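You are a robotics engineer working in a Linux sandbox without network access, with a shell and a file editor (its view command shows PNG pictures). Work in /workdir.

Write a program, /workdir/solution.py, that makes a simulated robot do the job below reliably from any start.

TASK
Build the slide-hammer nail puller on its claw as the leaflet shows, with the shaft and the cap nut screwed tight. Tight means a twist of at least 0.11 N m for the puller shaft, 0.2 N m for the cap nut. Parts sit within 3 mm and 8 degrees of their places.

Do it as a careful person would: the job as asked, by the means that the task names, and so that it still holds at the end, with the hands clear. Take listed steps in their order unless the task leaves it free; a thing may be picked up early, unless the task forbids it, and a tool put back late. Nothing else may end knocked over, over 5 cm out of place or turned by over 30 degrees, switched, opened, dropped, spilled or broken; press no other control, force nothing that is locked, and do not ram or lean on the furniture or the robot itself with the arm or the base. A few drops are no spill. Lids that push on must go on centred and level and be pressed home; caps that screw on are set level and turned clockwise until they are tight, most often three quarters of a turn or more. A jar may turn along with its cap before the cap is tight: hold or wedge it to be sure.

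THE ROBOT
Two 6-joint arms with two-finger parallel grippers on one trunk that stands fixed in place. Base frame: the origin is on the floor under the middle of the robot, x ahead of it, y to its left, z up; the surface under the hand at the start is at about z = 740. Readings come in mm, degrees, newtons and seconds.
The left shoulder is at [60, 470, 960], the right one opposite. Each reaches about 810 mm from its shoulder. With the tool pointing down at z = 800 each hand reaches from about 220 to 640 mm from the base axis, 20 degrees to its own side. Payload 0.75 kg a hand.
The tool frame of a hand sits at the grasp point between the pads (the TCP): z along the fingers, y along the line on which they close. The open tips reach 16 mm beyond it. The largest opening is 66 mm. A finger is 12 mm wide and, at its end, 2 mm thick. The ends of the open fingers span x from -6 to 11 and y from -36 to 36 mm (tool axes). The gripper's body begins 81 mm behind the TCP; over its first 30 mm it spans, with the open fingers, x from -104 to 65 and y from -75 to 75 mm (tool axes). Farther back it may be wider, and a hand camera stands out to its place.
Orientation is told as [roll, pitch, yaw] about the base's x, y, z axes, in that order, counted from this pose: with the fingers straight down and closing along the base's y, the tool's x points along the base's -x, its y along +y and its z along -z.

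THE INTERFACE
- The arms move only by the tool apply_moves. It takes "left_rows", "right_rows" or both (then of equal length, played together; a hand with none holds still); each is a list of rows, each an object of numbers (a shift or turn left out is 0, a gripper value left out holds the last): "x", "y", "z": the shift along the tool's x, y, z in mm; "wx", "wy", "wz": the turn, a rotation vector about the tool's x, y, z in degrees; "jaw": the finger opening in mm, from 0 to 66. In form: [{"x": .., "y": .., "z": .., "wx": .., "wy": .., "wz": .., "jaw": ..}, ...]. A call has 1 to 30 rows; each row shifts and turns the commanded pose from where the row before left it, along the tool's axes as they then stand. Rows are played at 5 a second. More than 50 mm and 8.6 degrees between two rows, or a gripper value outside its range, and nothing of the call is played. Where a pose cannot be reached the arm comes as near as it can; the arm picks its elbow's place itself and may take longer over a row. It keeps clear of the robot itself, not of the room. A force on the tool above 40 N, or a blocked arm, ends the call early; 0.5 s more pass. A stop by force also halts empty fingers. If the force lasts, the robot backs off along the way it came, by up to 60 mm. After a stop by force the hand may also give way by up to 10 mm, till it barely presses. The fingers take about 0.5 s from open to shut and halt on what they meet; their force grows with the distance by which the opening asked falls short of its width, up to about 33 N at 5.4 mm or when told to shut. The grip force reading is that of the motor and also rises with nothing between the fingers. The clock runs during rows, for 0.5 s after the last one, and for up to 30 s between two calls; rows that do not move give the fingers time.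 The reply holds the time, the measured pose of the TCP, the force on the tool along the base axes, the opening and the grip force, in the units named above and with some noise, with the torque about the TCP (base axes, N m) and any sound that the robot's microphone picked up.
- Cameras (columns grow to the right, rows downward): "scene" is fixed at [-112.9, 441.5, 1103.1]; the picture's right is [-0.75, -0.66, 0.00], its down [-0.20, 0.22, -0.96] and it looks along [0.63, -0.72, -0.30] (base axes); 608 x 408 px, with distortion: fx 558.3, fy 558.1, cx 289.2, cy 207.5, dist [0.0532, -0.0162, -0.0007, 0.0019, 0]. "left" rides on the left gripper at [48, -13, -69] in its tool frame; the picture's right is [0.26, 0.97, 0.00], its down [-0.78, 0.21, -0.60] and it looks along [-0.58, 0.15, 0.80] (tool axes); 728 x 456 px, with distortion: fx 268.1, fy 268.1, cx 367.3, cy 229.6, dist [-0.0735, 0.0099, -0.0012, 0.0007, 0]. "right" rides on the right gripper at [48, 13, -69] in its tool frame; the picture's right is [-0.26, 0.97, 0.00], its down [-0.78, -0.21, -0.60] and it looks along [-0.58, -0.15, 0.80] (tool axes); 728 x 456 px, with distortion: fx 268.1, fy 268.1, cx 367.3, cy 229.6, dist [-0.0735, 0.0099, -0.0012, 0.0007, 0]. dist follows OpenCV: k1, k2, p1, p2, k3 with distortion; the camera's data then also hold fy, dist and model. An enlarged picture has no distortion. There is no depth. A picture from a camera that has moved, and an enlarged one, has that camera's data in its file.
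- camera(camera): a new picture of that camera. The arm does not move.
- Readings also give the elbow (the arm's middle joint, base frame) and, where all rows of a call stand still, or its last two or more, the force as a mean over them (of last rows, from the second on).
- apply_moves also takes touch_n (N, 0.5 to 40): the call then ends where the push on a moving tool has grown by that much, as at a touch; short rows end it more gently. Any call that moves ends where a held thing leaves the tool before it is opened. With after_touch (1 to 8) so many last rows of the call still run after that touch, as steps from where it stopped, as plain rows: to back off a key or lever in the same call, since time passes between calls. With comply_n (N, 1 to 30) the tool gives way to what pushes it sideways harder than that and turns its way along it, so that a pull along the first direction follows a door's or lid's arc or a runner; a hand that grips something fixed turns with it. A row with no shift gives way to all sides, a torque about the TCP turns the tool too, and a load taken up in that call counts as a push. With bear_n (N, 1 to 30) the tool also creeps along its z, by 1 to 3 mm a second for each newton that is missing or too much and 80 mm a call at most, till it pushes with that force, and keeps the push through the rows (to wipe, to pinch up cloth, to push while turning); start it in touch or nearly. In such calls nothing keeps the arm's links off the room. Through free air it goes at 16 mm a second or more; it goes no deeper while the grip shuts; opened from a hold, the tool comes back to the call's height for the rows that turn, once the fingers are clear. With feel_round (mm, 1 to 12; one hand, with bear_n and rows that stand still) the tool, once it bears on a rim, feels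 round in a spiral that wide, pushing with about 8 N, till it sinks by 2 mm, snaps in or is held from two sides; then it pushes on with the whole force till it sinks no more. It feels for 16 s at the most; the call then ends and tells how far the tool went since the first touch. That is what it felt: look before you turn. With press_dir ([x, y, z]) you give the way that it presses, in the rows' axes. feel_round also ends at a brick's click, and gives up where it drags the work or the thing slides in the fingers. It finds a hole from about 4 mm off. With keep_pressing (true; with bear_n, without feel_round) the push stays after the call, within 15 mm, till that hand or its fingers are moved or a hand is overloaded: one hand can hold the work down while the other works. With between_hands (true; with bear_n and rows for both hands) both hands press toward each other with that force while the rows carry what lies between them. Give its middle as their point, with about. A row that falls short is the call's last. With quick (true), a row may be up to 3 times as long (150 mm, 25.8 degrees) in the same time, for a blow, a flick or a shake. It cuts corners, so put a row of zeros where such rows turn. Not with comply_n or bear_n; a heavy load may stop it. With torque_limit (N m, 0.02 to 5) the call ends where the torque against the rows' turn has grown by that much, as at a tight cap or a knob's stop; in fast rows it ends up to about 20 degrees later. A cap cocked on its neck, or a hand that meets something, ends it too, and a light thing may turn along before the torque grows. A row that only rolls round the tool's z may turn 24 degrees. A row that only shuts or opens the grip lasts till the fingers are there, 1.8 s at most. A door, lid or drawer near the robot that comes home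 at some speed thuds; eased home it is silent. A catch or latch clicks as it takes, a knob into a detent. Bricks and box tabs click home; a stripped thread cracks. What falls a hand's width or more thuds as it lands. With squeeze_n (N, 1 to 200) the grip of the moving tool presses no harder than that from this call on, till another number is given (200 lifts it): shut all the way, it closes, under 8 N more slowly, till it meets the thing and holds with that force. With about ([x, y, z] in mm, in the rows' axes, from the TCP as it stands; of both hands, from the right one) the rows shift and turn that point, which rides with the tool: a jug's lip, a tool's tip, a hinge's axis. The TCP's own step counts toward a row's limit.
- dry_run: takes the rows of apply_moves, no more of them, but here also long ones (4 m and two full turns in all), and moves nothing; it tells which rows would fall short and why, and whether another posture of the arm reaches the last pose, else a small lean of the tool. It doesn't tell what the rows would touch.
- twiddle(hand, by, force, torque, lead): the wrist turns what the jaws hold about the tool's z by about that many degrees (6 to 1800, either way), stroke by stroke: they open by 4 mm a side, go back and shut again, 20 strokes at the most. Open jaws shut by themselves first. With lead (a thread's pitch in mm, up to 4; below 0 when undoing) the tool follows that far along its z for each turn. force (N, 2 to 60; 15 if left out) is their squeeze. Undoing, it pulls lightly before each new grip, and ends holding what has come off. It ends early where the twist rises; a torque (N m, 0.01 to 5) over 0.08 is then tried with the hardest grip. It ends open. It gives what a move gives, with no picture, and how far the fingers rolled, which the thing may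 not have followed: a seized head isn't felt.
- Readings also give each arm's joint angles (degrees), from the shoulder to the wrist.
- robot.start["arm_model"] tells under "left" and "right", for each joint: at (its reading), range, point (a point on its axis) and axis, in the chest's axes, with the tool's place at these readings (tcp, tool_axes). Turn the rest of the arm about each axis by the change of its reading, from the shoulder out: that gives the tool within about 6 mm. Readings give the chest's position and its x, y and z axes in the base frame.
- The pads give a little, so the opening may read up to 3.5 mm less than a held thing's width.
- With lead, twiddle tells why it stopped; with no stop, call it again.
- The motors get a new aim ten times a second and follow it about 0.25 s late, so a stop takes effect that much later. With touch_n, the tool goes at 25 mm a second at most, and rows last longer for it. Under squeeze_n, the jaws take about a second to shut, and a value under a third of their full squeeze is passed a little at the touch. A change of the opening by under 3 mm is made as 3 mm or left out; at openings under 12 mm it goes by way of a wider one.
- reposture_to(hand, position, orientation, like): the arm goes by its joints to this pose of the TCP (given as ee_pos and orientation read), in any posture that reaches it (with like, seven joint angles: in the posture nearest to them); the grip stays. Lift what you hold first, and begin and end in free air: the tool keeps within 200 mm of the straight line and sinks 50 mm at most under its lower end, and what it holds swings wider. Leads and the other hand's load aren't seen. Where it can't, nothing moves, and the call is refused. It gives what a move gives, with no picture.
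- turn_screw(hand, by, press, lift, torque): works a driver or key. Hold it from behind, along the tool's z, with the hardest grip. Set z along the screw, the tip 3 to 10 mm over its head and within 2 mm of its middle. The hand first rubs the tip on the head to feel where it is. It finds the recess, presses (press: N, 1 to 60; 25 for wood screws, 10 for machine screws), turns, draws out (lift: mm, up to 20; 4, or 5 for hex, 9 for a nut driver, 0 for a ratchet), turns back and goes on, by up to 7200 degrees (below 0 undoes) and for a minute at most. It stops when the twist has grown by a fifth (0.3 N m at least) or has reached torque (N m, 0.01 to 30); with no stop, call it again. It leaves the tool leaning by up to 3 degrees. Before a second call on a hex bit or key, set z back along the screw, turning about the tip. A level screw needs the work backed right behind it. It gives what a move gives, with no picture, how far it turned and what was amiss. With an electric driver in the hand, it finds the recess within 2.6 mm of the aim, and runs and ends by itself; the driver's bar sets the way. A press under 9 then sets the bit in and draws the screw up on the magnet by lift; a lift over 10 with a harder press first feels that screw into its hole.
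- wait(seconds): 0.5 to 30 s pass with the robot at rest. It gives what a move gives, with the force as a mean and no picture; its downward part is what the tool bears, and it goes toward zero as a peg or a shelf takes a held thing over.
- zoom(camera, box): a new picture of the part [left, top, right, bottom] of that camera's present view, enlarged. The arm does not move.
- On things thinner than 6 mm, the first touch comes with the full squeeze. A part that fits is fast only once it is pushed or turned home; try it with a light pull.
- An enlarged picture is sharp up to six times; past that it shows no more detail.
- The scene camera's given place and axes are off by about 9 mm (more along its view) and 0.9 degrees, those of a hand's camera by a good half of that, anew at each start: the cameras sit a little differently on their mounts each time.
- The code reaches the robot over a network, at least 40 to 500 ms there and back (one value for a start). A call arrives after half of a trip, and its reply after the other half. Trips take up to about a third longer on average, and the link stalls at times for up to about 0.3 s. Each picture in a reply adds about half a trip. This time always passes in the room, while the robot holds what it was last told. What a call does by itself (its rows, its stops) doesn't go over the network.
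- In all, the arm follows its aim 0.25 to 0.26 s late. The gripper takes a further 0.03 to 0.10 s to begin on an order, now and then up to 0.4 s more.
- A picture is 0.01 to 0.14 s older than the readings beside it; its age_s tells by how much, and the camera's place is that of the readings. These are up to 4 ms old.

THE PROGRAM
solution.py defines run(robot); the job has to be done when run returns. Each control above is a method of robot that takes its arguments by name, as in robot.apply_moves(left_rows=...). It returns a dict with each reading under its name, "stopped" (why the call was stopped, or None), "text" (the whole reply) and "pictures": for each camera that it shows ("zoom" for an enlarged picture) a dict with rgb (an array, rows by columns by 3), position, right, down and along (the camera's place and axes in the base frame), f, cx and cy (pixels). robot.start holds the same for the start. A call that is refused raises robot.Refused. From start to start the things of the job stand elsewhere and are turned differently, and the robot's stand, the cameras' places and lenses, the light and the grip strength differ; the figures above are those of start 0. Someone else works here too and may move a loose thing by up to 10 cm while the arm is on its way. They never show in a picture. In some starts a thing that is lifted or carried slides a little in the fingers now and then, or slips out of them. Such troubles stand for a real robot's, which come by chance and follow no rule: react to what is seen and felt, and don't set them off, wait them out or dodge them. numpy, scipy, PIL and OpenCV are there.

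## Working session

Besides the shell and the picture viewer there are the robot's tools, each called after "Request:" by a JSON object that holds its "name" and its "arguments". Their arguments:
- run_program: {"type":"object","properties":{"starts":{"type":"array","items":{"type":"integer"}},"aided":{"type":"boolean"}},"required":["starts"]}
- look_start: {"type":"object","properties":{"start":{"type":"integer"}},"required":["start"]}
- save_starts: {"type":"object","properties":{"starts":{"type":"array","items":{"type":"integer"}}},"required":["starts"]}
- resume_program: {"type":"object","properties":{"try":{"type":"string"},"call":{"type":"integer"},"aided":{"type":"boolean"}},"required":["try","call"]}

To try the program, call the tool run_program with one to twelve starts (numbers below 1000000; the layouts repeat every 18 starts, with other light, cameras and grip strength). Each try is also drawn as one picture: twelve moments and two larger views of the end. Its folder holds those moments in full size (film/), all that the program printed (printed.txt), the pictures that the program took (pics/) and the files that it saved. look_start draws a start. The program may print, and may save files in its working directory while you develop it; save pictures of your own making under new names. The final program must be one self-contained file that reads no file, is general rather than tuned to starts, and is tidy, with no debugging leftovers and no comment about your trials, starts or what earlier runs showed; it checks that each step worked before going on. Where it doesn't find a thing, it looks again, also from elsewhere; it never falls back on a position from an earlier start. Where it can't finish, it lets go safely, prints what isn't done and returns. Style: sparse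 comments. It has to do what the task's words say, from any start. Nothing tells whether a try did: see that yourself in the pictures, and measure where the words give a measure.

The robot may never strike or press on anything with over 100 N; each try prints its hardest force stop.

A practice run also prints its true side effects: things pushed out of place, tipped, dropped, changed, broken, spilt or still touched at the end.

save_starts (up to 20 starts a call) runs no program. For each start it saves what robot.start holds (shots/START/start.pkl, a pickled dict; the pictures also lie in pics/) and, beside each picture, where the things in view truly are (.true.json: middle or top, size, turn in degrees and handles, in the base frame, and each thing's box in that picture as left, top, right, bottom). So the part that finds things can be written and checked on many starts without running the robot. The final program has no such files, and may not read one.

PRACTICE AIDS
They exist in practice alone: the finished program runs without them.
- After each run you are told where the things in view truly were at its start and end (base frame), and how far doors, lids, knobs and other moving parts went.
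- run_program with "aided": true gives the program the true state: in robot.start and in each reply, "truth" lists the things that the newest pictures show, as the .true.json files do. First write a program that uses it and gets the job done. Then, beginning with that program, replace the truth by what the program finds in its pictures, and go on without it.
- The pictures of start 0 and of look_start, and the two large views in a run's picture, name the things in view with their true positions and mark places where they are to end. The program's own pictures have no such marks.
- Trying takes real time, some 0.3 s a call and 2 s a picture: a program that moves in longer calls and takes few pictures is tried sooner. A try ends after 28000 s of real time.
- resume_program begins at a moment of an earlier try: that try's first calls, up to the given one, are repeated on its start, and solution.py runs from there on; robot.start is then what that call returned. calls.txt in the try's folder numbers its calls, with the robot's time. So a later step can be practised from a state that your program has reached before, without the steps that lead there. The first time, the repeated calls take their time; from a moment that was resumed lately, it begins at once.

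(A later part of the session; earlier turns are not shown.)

```bash
cd /workdir; cat p/8job.py
```

```text
# ---------------------------------------------------------------- the job

SURVEY = [(260, 350, 1010, 60, 50, 60), (500, 310, 1000, 50, 40, -60), (500, 340, 1020, 100, 50, 60),
          (510, 140, 990, 30, 20, 0), (410, 30, 990, -30, 40, -60), (280, 60, 980, 30, -10, 0),
          (400, 80, 990, 10, 10, 0), (290, 20, 990, 10, 50, 60), (420, 300, 990, 0, 5, 0),
          (270, 300, 990, 0, -10, 0), (270, 310, 1030, 20, 40, -60)]
PAD = np.array([3.7, 0, 7])
AROUND = np.arange(0., 360, 8)

# How to turn a part: where and how wide the fingers hold it, the tilts and least wrist bends to choose from,
# the stroke that is enough, the degrees between readings, and the twist or the spread of the fingers that means tight.
Hold = namedtuple('Hold', 'along width tilts bents stroke step twist spread')
BY_ROD = Hold(100, 11.5, (55, 65, 75, 85), (14,), 140, 24, 0.08, np.inf)
BY_HEXAGON = Hold(15, 17.5, (50, 55, 60, 64, 68), (14, 7), 70, 5, 0.22, 0.8)
BY_CAP = Hold(7, 27, (48, 54, 60, 90), (14,), 140, 14, 0.32, np.inf)
STRAIN = 0.16  # a twist that, lasting through part of three strokes, tells that the fingers slip on a tight part


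def across(azimuth, shunned, weight=50):
    """A cost that is low across the azimuth, and high along the shunned one."""
    return lambda az: weight * (np.cos((az - azimuth) * DEG) ** 2 + 4 * (np.cos((az - shunned) * DEG) > 0.55))


def ends(part, origin, axis):
    """A pose, and for a ring on its side the same pose counted from its other end."""
    return [(origin, axis)] + [(origin + part.height * axis, -axis)] * bool(part.bore and abs(axis[2]) < 0.7)


class Job:
    def __init__(self, robot):
        self.robot, self.arms = robot, [Arm(robot, 'left'), Arm(robot, 'right')]
        self.parts, self.built = kit(), []
        self.shaft, self.cap = self.parts[0], self.parts[-1]
        self.stud, self.rest = Part('stud', 20, 12, profile=STUD), Part('rest', 30, 112)
        self.stud.steps = [(10, -20, 0), (4, 0, 12)]
        self.room, self.slot, self.last_pick, self.stroke_ends = None, None, None, []

    def nearest(self, point):
        return min(self.arms, key=lambda arm: norm(arm.shoulder - point))

    def post(self, part):
        return self.stud if part is self.shaft else self.shaft

    def seat(self, part):
        """Where the part belongs, counted along its post."""
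        if part is self.shaft:
            return 0.
        wide = part.bore > 5
        below = self.parts[1:self.parts.index(part)]
        return (HEX if wide else SHOULDER) + sum(p.height for p in below if (p.bore > 5) == wide)

    def height(self, part):
        """How high the part is on its post; infinite if it is not on it."""
        post = self.post(part)
        on = part.origin is not None and part.upright() and norm(np.cross(part.origin - post.origin, post.axis)) < 8
        return (part.origin - post.origin) @ post.axis if on else np.inf

    def seated(self, part):
        return self.height(part) < self.seat(part) + 2.5

    # ------------------------------------------------------------ finding things

    def photograph(self, shift):
        for arm in self.arms:
            arm.sweep(joint_line(arm.goal, HOME), jaw=66)
        views = []
        for arm in self.arms:
            own = []
            for x, y, z, azimuth, tilt, roll in SURVEY:
                q = arm.solve(np.array([x, y * arm.side, z]) + shift, tool(-azimuth * arm.side, tilt, -roll * arm.side))
                if not arm.sweep(joint_line(arm.goal, q), hold=2):
                    own.append(View(self.robot.camera(camera=arm.name)['pictures'][arm.name]))
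                    own[-1].q = arm.q
                    arm.note_mount(own[-1])
            arm.sweep(joint_line(arm.goal, HOME))
            arm.free = mask_fingers(own)
            for view in own:
                view.free = arm.free
                views.append(arm.adopt(view, view.q))
        return views

    def map_bench(self, views):
        features = calibrate(self.arms, views)
        found = find_upright(self.parts[1:], views, rise=4)
        if len(found) < 5:
            raise Trouble('too few of the parts are seen')
        level_bench(self.arms, views, np.array([origin for _, origin in found]))
        box = find_plate(views)
        guess, self.slot = np.r_[box[0], CLAW_TOP], rot(2, box[2] * DEG)[:, np.argmax(box[1])]
        self.stud.origin, _, share = fit(STUD, best_views(views, guess), guess, shift=(9, 9, 1))
        if share < 0.35:
            raise Trouble('the stud of the claw is not seen')
        self.room = Room(self.arms, carve(views, features), self.parts + [self.stud, self.rest])
        corner = abs((GRID[::3, ::3] - box[0]) @ rot(2, box[2] * DEG)[:2, :2])
        self.room.cut(np.all(corner < np.array(box[1]) / 2 + 10, -1), TABLE + 18)
        for part, origin in find_upright(self.parts[1:], views, rise=0):
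            part.origin = origin
        self.find_shaft(views, 0.3)

    def survey(self):
        """Calibrates the arms and finds the claw, the parts and all that is in the way."""
        views = []
        for shift in (0, 0, 0), (-25, 0, 20), (10, 0, -15):
            views += self.photograph(shift)
            try:
                self.map_bench(views)
                break
            except Trouble as trouble:
                print(f'Looking again: {trouble}.')
        else:
            raise GiveUp('the claw and the parts were not found')
        for part in sorted(self.parts, key=lambda p: p.origin is None):
            if part.origin is None:
                part.near = self.stud.origin + [-80, -60, 0]
                self.search(part)
            self.room.cut(part.gap(level(TABLE + 6, 3)) < 16 + 0.3 * part.height * part.upright(), TABLE)
        if self.shaft.origin[2] > TABLE + 14:
            self.rest.origin, self.rest.axis = self.shaft.at(31) - 8 * UP, self.shaft.axis
            self.room.cut(self.rest.gap(level(TABLE + 6, 3)) < 16, TABLE)

    def find_shaft(self, views, floor):
        lying = find_lying(self.shaft, views, (TABLE + 20, TABLE + 8), self.room.lower_than(60, 11))
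        if lying and lying[0][0] > floor:
            _, self.shaft.origin, self.shaft.axis = lying[0]

    def pictures(self, point, elevation, reach=None, swing=0):
        """Pictures of a point from up to three sides, enlarged if a reach is given."""
        arm, views = self.nearest(point), []
        self.room.travel(self.room.other(arm), HOME)
        sides = heading(point - arm.shoulder) + swing + np.array([-70, 0, 70])
        for azimuth in sides[::1 if wrap((arm.facing() - sides[1]) * DEG) < 0 else -1]:
            with contextlib.suppress(Trouble):
                self.room.look(arm, point, lambda az: abs(wrap((az - azimuth) * DEG)) / DEG, elevation, jaw=66)
                views.append(arm.zoom(point, reach) if reach else arm.picture())
                if not reach:
                    views[-1].free = arm.free
        return views

    def search(self, part):
        """Looks for a part on its post if it was last near there, then round that place, then over all the bench."""
        post, near = self.post(part), part.near if part.origin is None else part.middle()
        if post.origin is not None and post.upright() and norm((near - post.origin)[:2]) < 45:
            if self.find_on_post(part):
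                return
        part.origin, part.near = None, near
        others = [np.array([x, y, TABLE]) for x in (300, 530) for y in (-390, -160, 70, 300)]
        tried = [(p.middle(), p.radius + min(part.radius, part.height / 2) - 5)
                 for p in self.parts + [self.stud] if p.origin is not None and p.upright()]
        for swing, elevation in (0, 48), (35, 62):
            for place in [np.r_[near[:2], TABLE]] + sorted(others, key=lambda p: norm(p - near)):
                views = self.pictures(place, elevation, swing=swing)
                shot('search', self.nearest(place), part, views, place, UP, 0)  #dbg
                if len(views) > 1:
                    self.identify(part, views, tried)
                if part.origin is not None:
                    return
            tried = [(spot, gap) for spot, gap in tried if spot[2] > TABLE]
        raise GiveUp(f'the {part.name} is nowhere to be seen')

    def identify(self, part, views, tried):
        """Takes a close look at the likeliest spots in the pictures."""
        if part is self.shaft:
            self.find_shaft(views, 0.25)
            if part.origin is not None:
                part.origin, part.axis, share = fit(part.profile, views, part.origin, part.axis, (5, 8, 8), (4, 2))
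                shot('lying', views[0].arm, part, views, part.origin, part.axis, share)  #dbg
                part.origin = part.origin if share > 0.3 else None
            return
        standing = [origin * [1, 1, 0] + TABLE * UP for _, origin in find_upright([part], views, avoid=tried, rise=0)]
        looks = 0
        for spot in standing + blobs(part, views, self.room.lower_than(45, 1)):
            if looks < 3 and all(norm((spot - place)[:2]) > gap for place, gap in tried):
                looks += 1
                tried.append((spot, 12))
                close = self.pictures(spot + part.radius * UP, 40, 20 + np.hypot(part.radius, part.height / 2))
                share, origin, axis = find_resting(part, close, spot)
                shot('resting', self.nearest(spot), part, close, origin, axis, share)  #dbg
                if share > 0.45 and len(close) > 1:
                    part.origin, part.axis = origin, axis
                    return

    def sighted(self, part, views, height, span, hidden=None):
        """Whether the pictures show the part, rather than the bare post, about so high. Notes its place if so."""
        post, r, wide = self.post(part), 6 if height < SHOULDER - 5 else 4, 1 + 2 * len(views)
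        origin, axis, share = fit(part.profile, views, post.at(height), post.axis, (wide, wide, span), hidden=hidden)
        bare = STUD if post is self.stud else [(r, height), (r, min(height + part.height, post.height))]
        foot = origin - (origin - post.origin) @ post.axis * post.axis
        rival = fit(bare, views, foot, post.axis, (2.5, 2.5, 0), hidden=hidden)[2]
        shot('seated', views[0].arm, part, views, origin, axis, share)  #dbg
        say('sighted', part.name, share, rival, (origin - post.origin) @ post.axis - self.seat(part))  #dbg
        if share > max(0.35, rival):
            part.origin, part.axis = origin, axis
        return share > max(0.35, rival)

    def find_on_post(self, part):
        post = self.post(part)
        part.origin, part.axis = post.at(self.seat(part)), post.axis
        for height in [self.seat(part) + 3] + [SHOULDER] * (part.bore > 5):
            size = min(part.height, 60) / 2
            views = self.pictures(post.at(height + size), 12, 22 + max(size, part.radius))
            if views and self.sighted(part, views, height, 6):
                return True
        part.origin, part.near = None, post.origin
        return False

    def check_seat(self, arm, part):
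        """Looks from where the hand is, and if that leaves a doubt, from all sides."""
        post, size = self.post(part), min(part.height, 60) / 2
        views = [arm.zoom(post.at(self.seat(part) + size), 17 + max(size, part.radius))]
        if not (self.sighted(part, views, self.seat(part) + 1, 3.5, arm.hides) and self.seated(part)):
            if not (self.find_on_post(part) and self.seated(part)):
                raise Trouble(f'the {part.name} is not down in its place')

    def confirm(self, arm, part):
        """Checks and refines the part's place from close above it."""
        if part is self.shaft:
            views = [arm.picture()]
            like = likeness(laid_out(views[0], part.middle()[2] + 2), part.colour)
            share, middle, angle = match_lying(part, like, part.middle()[:2], heading(part.axis) * DEG, (3, 6, 2))
            axis = rot(2, angle - heading(part.axis) * DEG) @ part.axis
            origin = np.r_[middle, part.middle()[2]] - axis * part.height / 2
        else:
            views = [arm.zoom(part.middle(), part.radius + 14)]
            spans = ((6, 6, 0.5), (0, 0)) if part.upright() else ((6, 0.5, 6), (0, 6))
            origin, axis, share = fit(part.profile, views, part.origin, part.axis, *spans, arm.hides)
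        shot('confirm', arm, part, views, origin, axis, share)  #dbg
        if share < (0.15 if part is self.shaft else 0.4):
            raise Trouble(f'the {part.name} is no longer where it was')
        part.origin, part.axis = origin, axis

    # ------------------------------------------------------------ planning

    def opening(self, part, margin=7):
        return 2 * part.radius + 6 + 2 * min(margin, 7)

    def spare(self):
        return {**dict.fromkeys(self.built + [self.stud], 99), self.shaft: 5}

    def grip_way(self, arm, part, tilt, origin, axis, margin=7):
        """The best way down to a part in this pose, with the fingers at this tilt to its axis.

        Only the shaft is given the part of the margin that is over 7.
        """
        standing = np.sign(axis[2]) * (abs(axis[2]) > 0.7)
        pad = np.array([3.7, 0, 11 if part.height < 15 or part is self.shaft and origin[2] < TABLE + 14 else 8])
        lowest = 1.5 + 5 * np.sin(tilt * DEG) + (16 - pad[2]) * abs(np.cos(tilt * DEG))
        along = 82 if part is self.shaft else max(0.53 * part.height, lowest * abs(standing))
        hover = 28 + (part.height - along if standing else 12 + part.radius)
        along = part.height - along if standing < 0 else along
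        stance = frame(standing * UP) if standing else frame(axis) @ rot(2, -90 * DEG)
        swing = 12 if standing else 6
        way = Way(arm, pad, stance @ tool(0, tilt), origin + along * axis, UP, [0, 27, hover], [0, swing, swing])
        way.pose, way.stance, way.along = (origin, axis), stance, along
        way.grasp = pad - along * tool(0, tilt)[2], tool(0, tilt)
        spare = {self.shaft: min(7 - margin, 0), part: 99, self.room.other(arm): 99, self.rest: 99 * (part is self.shaft)}

        def missed(azimuths):
            return 10 * np.sum(np.cos(np.subtract.outer(azimuths, part.misses) * DEG) > 0.9, -1)
        return way.plan(self.room, AROUND if standing else np.zeros(1), self.opening(part, margin), spare, missed, min(margin, 7))

    def mount_way(self, arm, part, spot, hold, spare=()):
        """The best way down over the stud or the shaft for a part that is held like this."""
        post = self.post(part)
        top = post.height
        if part.bore > 5:
            marks, swings = [self.seat(part), SHOULDER - 6, SHOULDER + 20, top - 4, top + 32], [0, 0, 11, 11, 26]
        else:
            marks, swings = [np.clip(self.seat(part), 4, top - 8), top - 4, top + 32], [0, 0, 15]
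        way = Way(arm, spot, hold, post.origin, post.axis, marks, swings)
        sight = heading(post.origin - self.room.other(arm).shoulder)
        spare = {**self.spare(), **dict.fromkeys(spare, 99)}
< truncated lines 274-400 >
...w it."""
        arm, slant = way.arm, 7 if part is self.shaft else 12
        steady, shifted = (fit(part.profile, views, *arm.held(), (wide, wide, deep), (lean, lean), arm.hides)
                           for wide, deep, lean in ((sideways, 9, 2), (1.5 * sideways, 17, slant)))
        origin, axis, share = shifted if shifted[2] > steady[2] + 0.06 else steady
        shot('align', arm, part, views, origin, axis, share)  #dbg
        if share > 0.3:
            arm.take(part, origin, axis)
            way.spot, way.hold = part.spot, part.hold
        return share > 0.3

    def top_profile(self, part):
        """The top of the part's post, with the ring that is to lie under the part if that is up there."""
        if part is self.shaft:
            return STUD
        seat, below = self.seat(part), self.parts[self.parts.index(part) - 1]
        bare = max(seat, self.shaft.height - 45)
        ring = [(below.radius, seat - below.height), (below.radius, seat - .8), (below.radius - .8, seat)] * (seat == bare)
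        return ring + [(4, bare)] + [corner for corner in ROD if corner[1] > bare]

    def align(self, way, part, swing):
        """Measures the held part and the tip that it goes on, and aims the way at that. False if either is not seen."""
        arm, other, post = way.arm, self.room.other(way.arm), self.post(part)
        tip, facing, size = post.at(post.height), arm.facing(), min(part.height, 70) / 2
        first = self.room.look(other, tip, across(facing + swing, facing), 10, jaw=66)
        views = [other.zoom(tip + (size - 2) * UP, 30 + size)]
        if post is self.stud:
            self.room.look(other, tip, across(first, facing), 10)
        views.append((other if post is self.stud else arm).zoom(tip + (size - 2) * UP, 30 + size))
        if not self.measure(way, part, views, 5):
            return False
        span = 5 + abs(swing) / 6
        foot, _, share = fit(self.top_profile(part), views, np.r_[post.origin[:2], CLAW_TOP], post.axis, (span, span, 2),
                             hidden=lambda view, X: arm.hides(view, X, load=True))
        say('post', share, foot - post.origin, foot + post.axis * post.height - self.stud.origin)  #dbg
        if share < 0.27:
            return False
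        tip = foot + post.axis * post.height
        way.axis = unit(tip - post.origin) if post is self.shaft else post.axis
        way.base = tip - way.axis * post.height
        return True

    def thread(self, way, part):
        """Brings the held part's bore down over the tip of its post."""
        top, swings = self.post(part).height, itertools.cycle((0, 30, -30))
        swing, other = next(swings), self.room.other(way.arm)
        for attempt in range(7):
            if attempt in (3, 5):
                swing = next(swings)
            way.go(top + 17, 15, 0.9, 0.8)
            way.go(top + 10, 3.5, 0.6, 0.5)
            before = way.reached()
            if not self.align(way, part, swing):
                swing = next(swings)
            elif norm(way.reached() - before) < 2.5:
                way.go(top + 3, 3.5, 0.6, 0.3)
                if part.bore:
                    if way.go(max(top - 11, self.seat(part)), 3.5, 0.5, give=4.5):
                        return
                else:
                    depth = top - self.seat(part) - part.thread
                    way.go(top - depth - 3, 3, 0.5, give=4.5)
                    if part is self.shaft:
                        self.measure(way, part, [other.zoom(self.stud.at(30), 50)], 1.5)
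                    note(f'threaded {way.reached()}', way.arm, part)  #dbg
                    if way.reached() @ way.axis < top - depth + 3:
                        return
            way.go(top + 32, 30, 0)
        raise Trouble(f'the {part.name} does not go on')

    def bring(self, part):
        """Fetches the part and sets it over the tip of its post."""
        arm = self.fetch(part)
        way = self.mount_way(arm, part, part.spot, part.hold)
        if way.score == -np.inf:
            self.room.travel(self.room.other(arm), HOME)
            way = self.mount_way(arm, part, part.spot, part.hold)
        if way.score == -np.inf:
            raise Trouble(f'the {part.name} cannot be brought to its place')
        say('mount', part.name, arm.name, way.azimuth, way.swings, way.bend, round(way.score, 1))  #dbg
        way.begin(self.room)
        self.thread(way, part)
        self.post(part).origin, self.post(part).axis = way.base, way.axis
        return way

    def take_again(self, part):
        """Grips a ring that has caught on the shaft."""
        arm, height = self.nearest(part.origin), self.height(part)
        self.room.travel(self.room.other(arm), HOME)
        way = self.mount_way(arm, part, PAD + 2 * UP - 0.6 * part.height * tool(0, 50)[2], tool(0, 50), [part])
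        if way.score == -np.inf:
            raise Trouble(f'no hand can get at the {part.name}')
        way.base, way.height = part.origin - height * way.axis, height + 10
        way.sidle(self.room, way.bearing(), way.jaw)
        way.go(height, 3.5, 0.7, 0.6)
        arm.grip(0, squeeze_n=part.squeeze)
        arm.take(part, part.origin, part.axis, centred=True)
        way.spot, way.hold, way.base = part.spot, part.hold, self.shaft.origin
        return way

    def slide_down(self, way, part):
        seat = self.seat(part)
        if part.bore > 5 and way.height > SHOULDER - 8:
            for attempt in range(7):
                way.go(SHOULDER + 20, 15, 0.3, 0.3, give=9)
                way.go(SHOULDER + 4, 4, 0.5, 0.3)
                if way.go(SHOULDER - 10, 3.5, 0.4, give=4.5):
                    break
                say('SHOULDER', attempt)  #dbg
                way.base = self.shaft.origin + rot(2, 2.4 * attempt)[:, 0] * (1 + 0.15 * attempt)
            else:
                raise Trouble(f'the {part.name} catches on the shoulder of the shaft')
            way.base = self.shaft.origin
        if way.height > seat + 12:
            way.go(seat + 9, 12, 0.3, 0.2, give=9)
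        way.go(seat - 2, 4, 0.3, give=6)
        if way.reached() @ way.axis > seat + 1.5:
            way.go(way.height - 3, 4, 0)
        note(f'down {way.reached() - seat * way.axis}', way.arm, part)  #dbg

    def let_go(self, arm, part):
        arm.release(self.opening(part))
        arm.slide(12 * UP - 55 * rot(2, arm.facing() * DEG)[:, 0])

    def free_hands(self, part):
        """Puts back what is held, unless it is on its post, and takes the fingers away from the post."""
        post = self.post(part)
        for arm in self.arms:
            if arm.load and post.gap(arm.held()[0]) > 0:
                self.put_down(self.last_pick, part)
            elif post.origin is not None and norm((arm.pose()[0] - post.origin)[:2]) < 40:
                self.let_go(arm, part)

    # ------------------------------------------------------------ screwing

    def start_thread(self, way, part):
        """Turns the held part back as far as the arm can go, then clockwise into its thread, and lets go."""
        self.room.travel(self.room.other(way.arm), HOME)
        post, now = self.post(part), way.bearing()
        run = way.stroke(self.room, way.jaw, self.spare(), through=now)
        way.orbit(now, run[0])
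        way.orbit(run[0], run[-1], 0.5)
        note('started', way.arm, part)  #dbg
        part.origin, part.axis = post.at(self.seat(part) + part.thread - (run[0] - run[-1]) / 360 * PITCH), post.axis
        way.arm.release(way.jaw)
        way.orbit(run[-1], now, -2)
        self.let_go(way.arm, part)

    def reach_for(self, part, hold):
        """Puts the open fingers round the mounted part, in the posture that gives the best stroke."""
        jaw, options = self.opening(part), []
        for arm, tilt, bend, bent in itertools.product(self.arms, hold.tilts, (1, -1), hold.bents):
            way = Way(arm, PAD, tool(0, tilt), part.at(hold.along), self.shaft.axis, [0], [0])
            way.bend = bend
            run = way.stroke(self.room, jaw, {**self.spare(), part: 99 if part is self.cap else 5, self.room.other(arm): 99}, bent)
            if len(run) > 4:
                worth = min(np.ptp(run), hold.stroke) + bent - tilt / 8 - norm(part.origin - arm.shoulder) / 20
                if hold is BY_HEXAGON and np.ptp(run) < 55:  # a short stroke that failed is next tried on another phase of the flats
                    worth -= 15 * np.cos(6 * (run[-1] - np.array(self.stroke_ends)) * DEG).sum()
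                options.append((worth, way, run))
        if not options:
            raise Trouble(f'there is no room to turn the {part.name}')
        _, way, run = max(options, key=lambda option: option[0])
        self.room.travel(self.room.other(way.arm), HOME)
        way.sidle(self.room, run[len(run) // 3], jaw)
        say('reach', part.name, way.arm.name, way.bend, round(heading(way.hold[[2, 0], 2] * [-1, 1])), run[0], run[-1], way.reached())  #dbg
        way.orbit(run[len(run) // 3], run[0])
        return way, run[0], run[-1]

    def screw(self, part, hold, degrees):
        """Turns the part clockwise, stroke by stroke, by up to so many degrees. Returns the arm and whether it got tight."""
        way, first, last = self.reach_for(part, hold)
        marks = np.linspace(first, last, int((first - last) / hold.step + 1.9))
        arm, centred, end, firm, strained = way.arm, way.offset - way.miss(), last, 0, 0
        offsets, frictions = way.rehearse(marks)
        say('friction', (100 * frictions).round())  #dbg
        while degrees > 0 and firm < 2 and strained < 3:
            way.offset = centred
            way.orbit(end, first)
            centred = centred - 0.6 * way.miss()
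            narrowest = arm.grip(0, squeeze_n=200)
            if abs(narrowest - hold.width) > 4:
                raise Trouble(f'the fingers missed the {part.name}')
            gripped, twists, firm = way.miss(), [0, 0], 0
            for start, end, way.offset, friction in zip(marks, marks[1:], offsets, frictions):
                sink = np.clip(self.height(part) - self.seat(part), 0, (start - end) / 360 * PITCH)
                way.orbit(start, end, sink)
                part.origin, degrees = part.at(-sink), degrees - (start - end)
                narrowest = min(narrowest, arm.get('opening'))
                twists.append(way.twist() - friction)
                firm = firm + 1 if twists[-1] > hold.twist or arm.get('opening') - narrowest > hold.spread else 0
                walked_off = norm((way.miss() - gripped)[:2]) > 8 or arm.get('opening') < hold.width - 2.3
                if firm == 2 or degrees <= 0 or walked_off:
                    break
            strained += np.convolve(twists, np.ones(3) / 3).max() > STRAIN
            note(f'stroke {[int(100 * t) for t in twists[2:]]} {gripped} {way.miss()}', arm, part)  #dbg
            arm.grip(self.opening(part))
        way.orbit(end, (2 * first + last) / 3)
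        self.let_go(arm, part)
        self.stroke_ends += [last] * (hold is BY_HEXAGON)
        return arm, firm == 2 or strained == 3

    # ------------------------------------------------------------ the steps

    def set_out(self, part):
        """Moves a part now if the standing shaft would be in the way of getting it later."""
        if not self.handy(part, part.origin, part.axis):
            self.relay(part)

    def add_ring(self, part):
        if not self.seated(part):
            way = self.bring(part) if self.height(part) == np.inf else self.take_again(part)
            self.slide_down(way, part)
            self.let_go(way.arm, part)
            self.check_seat(way.arm, part)

    def add_screwed(self, part):
        if self.height(part) == np.inf:
            self.start_thread(self.bring(part), part)
        if part is self.shaft and self.height(part) > 1:
            self.screw(part, BY_ROD, self.height(part) / PITCH * 360 + 300)
        arm, tight = self.screw(part, BY_HEXAGON, 200) if part is self.shaft else self.screw(part, BY_CAP, 2900)
        self.check_seat(arm, part)
        if not tight:
            raise Trouble(f'the {part.name} does not get tight')

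    def push_home(self):
        """Slides the puller back if the work has moved its claw along the slot."""
        weight = self.parts[3]
        for _ in range(3):
            shift = (self.stud.origin - weight.origin) @ self.slot * self.slot if self.find_on_post(weight) else 0
            say('home', shift)  #dbg
            if norm(shift) < 2:
                return
            self.shaft.origin, self.shaft.axis = self.stud.origin - shift, UP
            arm = self.take_again(weight).arm
            start = arm.pose()[0]
            for _ in range(int(norm(shift)) + 7):
                if (arm.pose()[0] - start) @ unit(shift) < norm(shift) + 0.5:
                    arm.slide(1.5 * unit(shift))
                    say('  push', arm.pose()[0] - start, arm.get('wrist_force'))  #dbg
            self.let_go(arm, weight)

    def persist(self, step, part):
        """Does a step. After a mishap it frees the hands, finds the part anew and goes on from there."""
        for attempt in range(9):
            try:
                if attempt:
                    self.free_hands(part)
                    self.search(part)
                return step(part)
            except (Trouble, self.robot.Refused) as trouble:
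                print(f'Trying again: {trouble}.')
        raise GiveUp(f'all tries with the {part.name} failed')

    def finish(self):
        """Sets down whatever is still held and takes both hands clear."""
        for arm in self.arms:
            with contextlib.suppress(Trouble):
                if arm.load:
                    self.free_hands(arm.load)
            with contextlib.suppress(Trouble):
                if arm.load:
                    arm.slide((TABLE - arm.held()[0][2]) * UP, touch_n=8)
                    self.let_go(arm, arm.load or self.cap)
        for arm in self.arms if self.room else ():
            with contextlib.suppress(Trouble):
                self.free_hands(self.cap if self.built else self.shaft)
                self.room.travel(arm, HOME)

    def run(self):
        try:
            self.survey()
            for part in self.parts[1:]:
                self.persist(self.set_out, part)
            for part in self.parts:
                self.persist(self.add_ring if part.bore else self.add_screwed, part)
                part.origin, part.axis = self.post(part).at(self.seat(part)), self.post(part).axis
                self.built.append(part)
            print('The nail puller is built, with the shaft and the cap nut tight.')
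            with contextlib.suppress(Trouble):
                self.push_home()
        except (GiveUp, Trouble, self.robot.Refused) as reason:
            print(f'Stopped: {reason}. Not done:', ', '.join(part.name for part in self.parts[len(self.built):]))
        finally:
            self.finish()


def run(robot):
    Job(robot).run()
```

```bash
cd /workdir; sed -n 270,402p p/8job.py
```

```text
            marks, swings = [np.clip(self.seat(part), 4, top - 8), top - 4, top + 32], [0, 0, 15]
        way = Way(arm, spot, hold, post.origin, post.axis, marks, swings)
        sight = heading(post.origin - self.room.other(arm).shoulder)
        spare = {**self.spare(), **dict.fromkeys(spare, 99)}
        return way.plan(self.room, AROUND, self.opening(part), spare, across(sight, sight, 10))

    def direct_grip(self, part, origin, axis, margin):
        """The best grip from which the same hand can also mount the part, or None."""
        if part is self.shaft:
            tilts = 75, 62
        elif axis[2] < 0.7:
            tilts = 52, 60, 70, 82
        else:
            tilts = (50,) if part.bore > 5 else (48, 38, 26)
        options = []
        for arm, tilt, pose in itertools.product(self.arms, tilts, ends(part, origin, axis)):
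            way = self.grip_way(arm, part, tilt, *pose, margin)
            if way.score > -np.inf:
                score = way.score + self.mount_way(arm, part, *way.grasp, [part, self.room.other(arm)]).score
                options.append((score - norm(self.stud.origin - arm.shoulder) / 30, way))
        score, way = max(options, key=lambda option: option[0], default=(-np.inf, None))
        return way if score > -np.inf else None

    def handy(self, part, origin, axis):
        """Whether the part could be taken from there with room to spare once its turn has come."""
        earlier = [(p, p.origin, p.axis) for p in self.parts[:self.parts.index(part)]]
        for p, _, _ in earlier:
            p.origin, p.axis = self.stud.origin if p is self.shaft else None, UP
        way = self.direct_grip(part, origin, axis, 17)
        for p, *pose in earlier:
            p.origin, p.axis = pose
        return way is not None

    def free_poses(self, part):
        """Poses on the open bench, the handiest first. A part that has fallen over may also be laid on its side."""
        X = level(TABLE + 12, 12).reshape(-1, 3)
        X = X[(X[:, 0] > self.stud.origin[0] - 180) & (norm(X - self.stud.origin, axis=1) < 300)]
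        gap = self.room.gap(X)
        order = np.argsort(norm(X - self.nearest(self.stud.origin).shoulder, axis=1) / 15 + abs(X[:, 1]) / 15 - np.minimum(gap, 75))
        places = X[order][gap[order] > 38] - 12 * UP
        if part is not self.shaft:
            yield from ((place, UP) for place in places[:30])
        if part.axis[2] < 0.7:
            for place, axis in itertools.product(places[:30:3], rot(2, np.arange(8) * np.pi / 4)[..., 0]):
                origin = place + part.radius * UP - axis * part.height / 2
                if self.room.gap(origin + np.linspace(0, part.height, 9)[:, None] * axis, {part: 99}).min() > 25:
                    yield origin, axis

    def relay_ways(self, part, margin):
        """A grip, and a way to a free place from which the part can be taken for mounting; or None."""
        tilts = (10, 20, 30, 40, 48, 55) if part.axis[2] > 0.7 else (140, 144) if part.upright() else (50, 55, 70, 90, 115)
        grips = [(self.grip_way(arm, part, tilt, *pose, margin), tilt)
                 for arm in self.arms for tilt in tilts for pose in ends(part, part.origin, part.axis)]
        grips = sorted((g for g in grips if g[0].score > -np.inf), key=lambda g: -g[0].score)
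        for pose in self.free_poses(part) if grips else ():
            pairs = ((way, self.grip_way(way.arm, part, tilt, *pose)) for way, tilt in grips)
            pair = next((pair for pair in pairs if pair[1].score > -np.inf), None)
            if pair and self.handy(part, *pose):
                return pair
        return None

    # ------------------------------------------------------------ handling

    def make_room(self, arm, point):
        other = self.room.other(arm)
        p = other.pose()[0]
        if norm((p - point)[:2]) < 230 or norm((p - self.stud.origin)[:2]) < 110 or p[2] < TABLE + 220:
            self.room.travel(other, HOME)

    def come_down(self, way):
        way.go(14, 15, 0.9, 0.8)
        way.go(3.5, 3.5, 0.6, 0.4)
        way.go(0)
        if way.reached()[2] > 1.3:
            way.go(-min(way.reached()[2], 4))

    def pick(self, way, part):
        arm, self.last_pick, (part.origin, part.axis) = way.arm, way, way.pose
        self.make_room(arm, way.base)
        way.begin(self.room, way.jaw)
        self.confirm(arm, part)
        way.base, way.pose = part.at(way.along), (part.origin, part.axis)
        self.come_down(way)
        width = arm.grip(0, squeeze_n=part.squeeze)
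        if not -6 < width - (12 if part is self.shaft else 2 * part.radius) < 2:
            note('missed', arm, part)  #dbg
            arm.release(way.jaw)
            way.go(way.marks[-1], 80, 0)
            part.misses.append(way.azimuth)
            raise Trouble(f'the fingers missed the {part.name}')
        arm.take(part, part.origin, part.axis, centred=True)
        note('picked', arm, part)  #dbg
        way.go(way.marks[-1] + 10, 80, 0)
        if part.heavy:
            arm.bias = np.clip(arm.goal - arm.q, -2 * DEG, 2 * DEG)

    def put_down(self, way, part):
        arm, (origin, axis) = way.arm, way.pose
        way.spot, way.hold, way.base = part.spot, way.stance @ part.hold, origin
        self.make_room(arm, origin)
        way.begin(self.room)
        self.come_down(way)
        way.go(way.height - 2)
        part.origin, part.axis = np.r_[arm.held()[0][:2], origin[2]], axis
        arm.release(way.jaw)
        way.go(way.marks[-1], 80, 0)
        self.confirm(arm, part)

    def relay(self, part, margin=7):
        """Moves the part to a better place. False if there is no way to."""
        ways = self.relay_ways(part, margin)
        if ways:
            say('relay', part.name, ways[0].pose, ways[1].pose)  #dbg
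            self.pick(ways[0], part)
            self.put_down(ways[1], part)
        return bool(ways)

    def fetch(self, part):
        """Takes the part up in a grip fit for mounting and returns the arm."""
        for margin in 7, 2, 7:
            way = self.direct_grip(part, part.origin, part.axis, 17) or self.direct_grip(part, part.origin, part.axis, margin)
            if way:
                self.pick(way, part)
                return way.arm
            if not self.relay(part, margin):
                foot = part.middle()[2] - (part.height / 2 if part.upright() else part.radius)
                self.room.cut((part.gap(level(foot, 3)) < 28) & (self.room.heights < TABLE + 35), foot - 3)
        raise Trouble(f'no hand can get at the {part.name}')

    def measure(self, way, part, views, sideways):
        """Sees how the held part lies in the fingers now. False if the pictures do not show it."""
        arm, slant = way.arm, 7 if part is self.shaft else 12
        steady, shifted = (fit(part.profile, views, *arm.held(), (wide, wide, deep), (lean, lean), arm.hides)
```

```bash
cd /workdir; cat p/1kin.py p/2view.py p/3arm.py
```

```text
"""Builds the slide-hammer nail puller on its claw. Lengths are in mm, in the base frame."""
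import contextlib
import itertools
from collections import namedtuple

import cv2
import numpy as np
from scipy import ndimage, sparse
from scipy.optimize import least_squares, linear_sum_assignment
from scipy.sparse.csgraph import connected_components, dijkstra
from scipy.spatial.transform import Rotation

DEG = np.pi / 180
UP = np.array([0., 0., 1.])
TABLE, TRUNK_FRONT, TRUNK_TOP = 740., 170., 835.
UPPER_ARM, FOREARM, HAND, CRANK = np.hypot(300, 60), 300., 199.7, np.arctan2(60, 300)
HOME = np.array([0, -26, 112, 0, 95, 0]) * DEG
REACH = np.array([550, 550, 400, 160, 250, 100])  # about how far each joint swings the hand, per radian
FLIP = 12 * DEG  # the wrist's bend on either side of a flip
FINGER = np.array([(16, -1.3, 8.7, 2), (2, -6, 13, 9), (-12, -11, 21, 17), (-28, -18, 30, 26), (-45, -25, 38, 36),
                   (-60, -25, 38, 36)])  # along the tool's z: the least and greatest x, and the thickness
norm = np.linalg.norm


class Trouble(Exception):
    """A step did not work out."""


class GiveUp(Exception):
    """The job cannot be finished."""


# ---------------------------------------------------------------- geometry

def rot(axis, angle):
    angle = np.asarray(angle, float)
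    i, j = (axis + 1) % 3, (axis + 2) % 3
    R = np.zeros(angle.shape + (3, 3))
    R[..., axis, axis] = 1
    R[..., i, i] = R[..., j, j] = np.cos(angle)
    R[..., j, i] = np.sin(angle)
    R[..., i, j] = -np.sin(angle)
    return R


def turn(vector):
    return Rotation.from_rotvec(vector).as_matrix()


def rotvec(R):
    return Rotation.from_matrix(R).as_rotvec()


def inv(R):
    return np.swapaxes(R, -1, -2)


def unit(v):
    return v / np.maximum(norm(v, axis=-1, keepdims=True), 1e-12)


def wrap(angle):
    return (angle + np.pi) % (2 * np.pi) - np.pi


def heading(v):
    return np.arctan2(v[1], v[0]) / DEG


def tool(azimuth, tilt, roll=0):
    """Tool axes with the fingers leaning from straight down by tilt toward azimuth."""
    return rot(2, azimuth * DEG) @ rot(1, (180 - tilt) * DEG) @ rot(2, roll * DEG)


def frame(axis):
    x = unit(np.cross([0., 1, 0] if abs(axis[2]) > 0.7 else UP, axis))
    return np.array([x, np.cross(axis, x), axis]).T


def chain(q):
    """TCP, tool axes, wrist and elbow, counted from the shoulder."""
    q = np.moveaxis(q, -1, 0)
    swing = rot(2, q[0])
    elbow = (swing @ rot(1, q[1] + CRANK))[..., 2] * UPPER_ARM
    fore = swing @ rot(1, q[1] + q[2])
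    wrist = elbow + fore[..., 2] * FOREARM
    R = fore @ rot(2, q[3]) @ rot(1, q[4]) @ rot(2, q[5])
    return wrist + R[..., 2] * HAND, R, wrist, elbow


def unchain(p, R, bend):
    """Joint angles with the wrist bent to the given side; NaN where out of reach."""
    w = p - R[..., 2] * HAND
    d = norm(w, axis=-1)
    d = np.where((d > 150) & (d < UPPER_ARM + FOREARM - 4), d, np.nan)
    q0 = np.arctan2(w[..., 1], w[..., 0])
    chord = np.arctan2(np.hypot(w[..., 0], w[..., 1]), w[..., 2])
    q1 = chord - np.arccos((UPPER_ARM ** 2 + d * d - FOREARM ** 2) / (2 * UPPER_ARM * d)) - CRANK
    pitch = chord + np.arccos((FOREARM ** 2 + d * d - UPPER_ARM ** 2) / (2 * FOREARM * d))
    M = inv(rot(2, q0) @ rot(1, pitch)) @ R
    q3 = np.arctan2(bend * M[..., 1, 2], bend * M[..., 0, 2])
    q4 = bend * np.arccos(np.clip(M[..., 2, 2], -1, 1))
    q5 = np.arctan2(bend * M[..., 2, 1], -bend * M[..., 2, 0])
    return np.stack([q0, q1, pitch - q1, q3, q4, q5], -1)


class View:
    """A picture together with the place and axes of its camera."""

    def __init__(self, picture):
        self.rgb = picture['rgb']
        self.size = np.array(self.rgb.shape[1::-1])
        self.focal = np.array([picture['f'], picture.get('fy', picture['f'])])
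        self.centre = np.array([picture['cx'], picture['cy']])
        self.dist = np.array(picture.get('dist', [0.] * 5), float)
        self.p = np.array(picture['position'], float)
        self.R = turn(rotvec(np.array([picture[k] for k in ('right', 'down', 'along')]).T))
        self.free = np.ones(self.rgb.shape[:2], np.uint8)
        self.fields, self.tint = {}, None

    def project(self, X):
        Y = (np.asarray(X, float) - self.p) @ self.R
        n = Y[..., :2] / np.maximum(Y[..., 2:], 1e-3)
        if self.dist.any():
            x, y, k = n[..., 0], n[..., 1], self.dist
            r = np.minimum(x * x + y * y, 6)
            g = 1 + r * (k[0] + r * (k[1] + r * k[4]))
            n = np.stack([x * g + 2 * k[2] * x * y + k[3] * (r + 2 * x * x),
                          y * g + 2 * k[3] * x * y + k[2] * (r + 2 * y * y)], -1)
        return np.clip(n * self.focal + self.centre, -1e4, 1e4)

    def undistort(self, uv):
        K = np.array([[self.focal[0], 0, self.centre[0]], [0, self.focal[1], self.centre[1]], [0, 0, 1]])
        uv = np.array(uv, float).reshape(-1, 1, 2)
        return cv2.undistortPointsIter(uv, K, self.dist, None, None, (3, 30, 1e-9))[:, 0]

    def sample(self, uv, image):
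        flat = uv.reshape(-1, 2).astype(np.float32)
        rows = np.resize(flat, (len(flat) // 1024 + 1, 1024, 2))
        out = cv2.remap(image, rows, None, cv2.INTER_LINEAR)
        return out.reshape((-1,) + image.shape[2:])[:len(flat)].reshape(uv.shape[:-1] + image.shape[2:])

    def shows(self, uv):
        return np.all((uv > 2) & (uv < self.size - 3), -1) & (self.sample(uv, self.free) > 0)

    def edges(self, blur):
        """Squared colour contrast per pixel, as a vector at twice the angle of the edge's normal."""
        blur = 0.8 * 1.4 ** round(np.log(max(blur, 0.8) / 0.8) / np.log(1.4))
        if blur not in self.fields:
            tone = cv2.GaussianBlur(16 * np.sqrt(self.rgb.astype(np.float32) + 4), (0, 0), blur)
            gy, gx = (g * np.float32(2.5 * blur) for g in np.gradient(tone, axis=(0, 1)))
            self.fields[blur] = np.dstack([np.sum(gx * gx - gy * gy, 2), np.sum(2 * gx * gy, 2)])
        return self.fields[blur]


# ---------------------------------------------------------------- arms

class Arm:
    """One arm. Poses are true ones: the readings corrected by the calibrated errors."""

    def __init__(self, robot, name):
        self.robot, self.name, self.reply = robot, name, robot.start
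        self.side = 1 if name == 'left' else -1
        self.sign = np.array([-1., 1, 1, -1, 1, -1]) if name == 'left' else np.ones(6)
        model = robot.start['arm_model'][name]
        self.shoulder = np.round(robot.start['chest position']) + model['point'][1]
        self.limits = np.sort(np.delete(model['range'], 2, 0) * self.sign[:, None], 1) * DEG
        self.lens = View(robot.start['pictures'][name])
        self.mounts = []
        self.note_mount(self.lens)
        self.errors = np.zeros(18)  # joint zeros; shift and turn of the shoulder; of the camera
        self.jaw, self.load, self.bias = 66., None, np.zeros(6)
        self.resync()

    def get(self, what):
        return np.array(self.reply[f'{self.name}_{what}'], float)

    def read_pose(self):
        R = Rotation.from_euler('xyz', self.get('orientation'), degrees=True).as_matrix()
        return self.get('ee_pos'), R @ np.diag([-1., 1, -1])

    def joints(self, pose=None, rough=None):
        """Joint angles, refined by the finer reading of the pose."""
        p, R = pose or self.read_pose()
        if rough is None:
            rough = np.delete(self.get('joint angles'), 2) * self.sign * DEG

        def misfit(q):
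            a, A = chain(q)[:2]
            return np.r_[(a + self.shoulder - p) / 0.1, rotvec(A @ R.T) / (0.05 * DEG), (q - rough) / (0.2 * DEG)]
        return least_squares(misfit, rough, method='lm').x

    def resync(self):
        self.sent = self.read_pose()
        self.q = self.joints()
        self.goal, self.sense = self.q.copy(), np.zeros(6)

    def links(self, q, errors=None):
        errors = self.errors if errors is None else errors
        p, R, wrist, elbow = chain(q + errors[:6] * DEG)
        base, B = self.shoulder + errors[6:9], turn(errors[9:12] * DEG)
        return base + p @ B.T, B @ R, base + wrist @ B.T, base + elbow @ B.T

    def pose(self):
        return self.links(self.q)[:2]

    def aimed(self):
        return self.links(self.goal)[:2]

    def solve(self, p, R, bend=1):
        B = turn(self.errors[9:12] * DEG)
        return unchain((p - self.shoulder - self.errors[6:9]) @ B, B.T @ R, bend) - self.errors[:6] * DEG

    def usable(self, q, bent=11):
        """Inside the joint ranges, and neither elbow nor wrist near to straight."""
        inside = np.all((q > self.limits[:, 0] + 4 * DEG) & (q < self.limits[:, 1] - 4 * DEG), -1)
        return inside & (abs(q[..., 4]) > bent * DEG) & (q[..., 2] > 30 * DEG)

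    def note_mount(self, view):
        p, R = self.read_pose()
        self.mounts.append(np.r_[(view.p - p) @ R, rotvec(R.T @ view.R)])
        self.mount = np.median(self.mounts, 0)

    def camera_on(self, p, R, errors=None):
        errors = self.errors if errors is None else errors
        return p + R @ (self.mount[:3] + errors[12:15]), R @ turn(errors[15:] * DEG) @ turn(self.mount[3:])

    def camera(self, q, errors=None):
        return self.camera_on(*self.links(q, errors)[:2], errors)

    def adopt(self, view, rough=None):
        """Gives a fresh picture its joint angles and its true camera pose."""
        R = view.R @ turn(self.mount[3:]).T
        view.arm, view.q = self, self.joints((view.p - R @ self.mount[:3], R), rough)
        view.p, view.R = self.camera(view.q)
        return view

    def picture(self):
        return self.adopt(View(self.robot.camera(camera=self.name)['pictures'][self.name]))

    def zoom(self, point, reach):
        """An enlarged picture of all within reach of the point."""
        self.lens.p, self.lens.R = self.camera(self.q)
        uv = self.lens.project(point + reach * np.r_[np.eye(3), -np.eye(3)])
        half = np.maximum(np.ptp(uv, axis=0) / 2, 20)
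        half = min(max(half / self.lens.size), 0.45) * self.lens.size
        middle = np.clip(self.lens.project(point), half + 1, self.lens.size - half - 1)
        box = [int(v) for v in np.r_[middle - half, middle + half]]
        self.q = (view := self.adopt(View(self.robot.zoom(camera=self.name, box=box)['pictures']['zoom']))).q
        return view

    def lag(self, q, sense):
        """How far the command has to lead each joint against its weight and friction."""
        elbow = np.sin(q[1] + CRANK) * UPPER_ARM
        wrist = elbow + np.sin(q[1] + q[2]) * FOREARM
        weight = 9.81e-3 * (0.86 * elbow + 1.2 * wrist + 64 * np.sin(q[1] + q[2] + q[4]))
        high = np.array([.13, 1.05 - .1 * weight, .38, .35, 0, .25])
        low = np.array([-.13, .78 - .25 * weight, -.38, -.05, -.35, -.4])
        return ((high + low) / 2 + sense * (high - low) / 2) * DEG

    def command(self, q):
        """Makes q the goal, and gives the pose to ask for so that the arm gets there."""
        self.sense = np.clip(self.sense + (q - self.goal) / (0.08 * DEG), -1, 1)
        self.goal = q
        p, R = chain(q + self.lag(q, self.sense) + self.bias)[:2]
        return p + self.shoulder, R

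    def follow(self, path, jaw=None, hold=1, **options):
        """Plays a path of joint angles. Returns why it was stopped or fell short, if it did."""
        rows = []
        for p, R in map(self.command, list(path) + [path[-1]] * hold):
            a, A = self.sent
            step = np.r_[(p - a) @ A, rotvec(A.T @ R) / DEG]
            parts = int(max(norm(step[:3]) / 49, norm(step[3:]) / 8.5)) + 1
            for k in range(parts):
                shift = step[:3] @ turn(step[3:] * DEG * k / parts)
                rows.append(dict(zip(('x', 'y', 'z', 'wx', 'wy', 'wz'), (np.r_[shift, step[3:]] / parts).tolist())))
            self.sent = p, R
        if jaw is not None:
            self.jaw = rows[0]['jaw'] = float(jaw)
        for i in range(0, len(rows), 30):
            amiss = self.heed(self.robot.apply_moves(**{self.name + '_rows': rows[i:i + 30]}, **options))
            if amiss:
                return amiss
        return None

    def heed(self, reply):
        """Takes in the reply to a move. A stop leaves the command at the reading, a short row where the arm got to."""
        self.reply = reply
        amiss = reply['stopped'] or next((key for key in reply if key.startswith(self.name + ' hand')), None)
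        self.q = self.joints()
        if amiss:
            say(self.name, 'arm stopped', amiss[:110], self.pose()[0])  #dbg
            self.resync()
            if not reply['stopped']:
                self.sent = self.command(self.q)
        hook(self)  #dbg
        self.check_load()
        return amiss

    def flip(self, q):
        """Bends the wrist over to its other side, which rows do not do reliably."""
        p, R = self.sent = self.command(q)
        angles = Rotation.from_matrix(R @ np.diag([-1., 1, -1])).as_euler('xyz', degrees=True)
        like = np.insert(q * self.sign / DEG, 2, 0)
        say('flip', self.name, q / DEG, self.pose()[0])  #dbg
        return self.heed(self.robot.reposture_to(hand=self.name, position=p.tolist(), orientation=angles.tolist(),
                                                 like=like.tolist()))

    def sweep(self, path, speed=1., jaw=None, hold=1):
        """Plays a path of close steps, gently at its ends. Returns why it did not get through, if it did not."""
        speed, bent = np.broadcast_to(speed, len(path)), abs(path[:, 4]) > 0.99 * FLIP
        bent[[0, -1]] = True
        for leg in np.split(np.arange(len(path)), np.flatnonzero(np.diff(path[:, 4] > 0)) + 1):
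            first, last = leg[bent[leg]][[0, -1]]
            amiss = self.flip(path[first]) if first else None
            amiss = amiss or self.follow(paced(path[first:last + 1], speed[first:last + 1]), jaw, hold)
            if amiss:
                return amiss
        return None

    def check_load(self):
        if self.load and self.jaw == 0 and (self.get('opening') < 5 or 'left the tool' in str(self.reply['stopped'])):
            raise Trouble(f'the {self.unload().name} slipped out of the fingers')

    def unload(self):
        part, self.load, self.bias = self.load, None, np.zeros(6)
        if part:
            part.near = self.pose()[0]
        return part

    def release(self, jaw):
        self.unload()
        self.grip(jaw, squeeze_n=200)

    def take(self, part, origin, axis, centred=False):
        """Notes how the part lies in the fingers."""
        p, R = self.pose()
        keep = [1, not centred, 1]
        spot, z = (origin - p) @ R * keep, unit(axis @ R * keep)
        x = unit(np.cross([0., 1, 0], z))
        self.load, part.origin, part.spot, part.hold = part, None, spot, np.array([x, np.cross(z, x), z])

    def held(self):
        p, R = self.pose()
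        return p + R @ self.load.spot, R @ self.load.hold[2]

    def grip(self, jaw, **options):
        self.follow([self.goal], jaw, **options)
        return self.get('opening')

    def facing(self):
        return heading(np.cross(self.pose()[1][:, 1], UP))

    def slide(self, shift, **options):
        p, R = self.aimed()
        path = self.solve(p + np.linspace(0, 1, 2 + int(norm(shift) / 12))[1:, None] * shift, R, np.sign(self.goal[4]))
        if np.isfinite(path).any():
            self.follow(path[np.isfinite(path).all(1)], hold=0, **options)

    def hides(self, view, X, load=False):
        """Which of the points the fingers, and if asked the held part too, hide from a camera."""
        p, R = self.pose()
        sight = (X[:, None] + np.arange(0, 60, 1.5)[:, None] * unit(view.p - X)[:, None] - p) @ R
        x, y, z = np.moveaxis(sight, 2, 0)
        low, high, thick = (np.interp(-z, -FINGER[:, 0], column) for column in FINGER.T[1:])
        y = abs(y) - self.get('opening') / 2
        hidden = (z < 17.5) & (x > low - 1.5) & (x < high + 1.5) & (y > -0.3) & (y < thick + 2)
        if load:
            own = (sight - self.load.spot) @ self.load.hold.T
            hidden |= self.load.distance(own[..., 2], norm(own[..., :2], axis=2)) < 1
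        return hidden.any(1)


def joint_line(a, b):
    """Close steps from one posture to another; the wrist passes through straight by its pitch alone."""
    corners = [a, b]
    if a[4] * b[4] < 0:
        middle = a + (b - a) * a[4] / (a[4] - b[4])
        corners[1:1] = [middle + np.eye(6)[4] * np.sign(end[4]) * FLIP for end in (a, b)]
    return np.concatenate([np.linspace(u, v, int(norm((v - u) * REACH) / 12) + 2) for u, v in zip(corners, corners[1:])])


def paced(path, speed):
    """Picks rows along a path of close steps, so that the move starts and ends gently."""
    p, R = chain(path)[:2]
    rows = np.max([norm(np.diff(p, axis=0), axis=1) / 40, norm(rotvec(inv(R[:-1]) @ R[1:]), axis=1) / (7.5 * DEG),
                   abs(np.diff(path, axis=0)).max(1) / (12 * DEG)], 0)
    along = np.cumsum(np.r_[0, rows + 1e-9] / speed)
    n = int(along[-1]) + 2
    steps = np.minimum(np.minimum(np.arange(n) + 1, n - np.arange(n)), 2)
    return np.stack([np.interp(np.cumsum(steps) / steps.sum() * along[-1], along, column) for column in path.T], 1)
```

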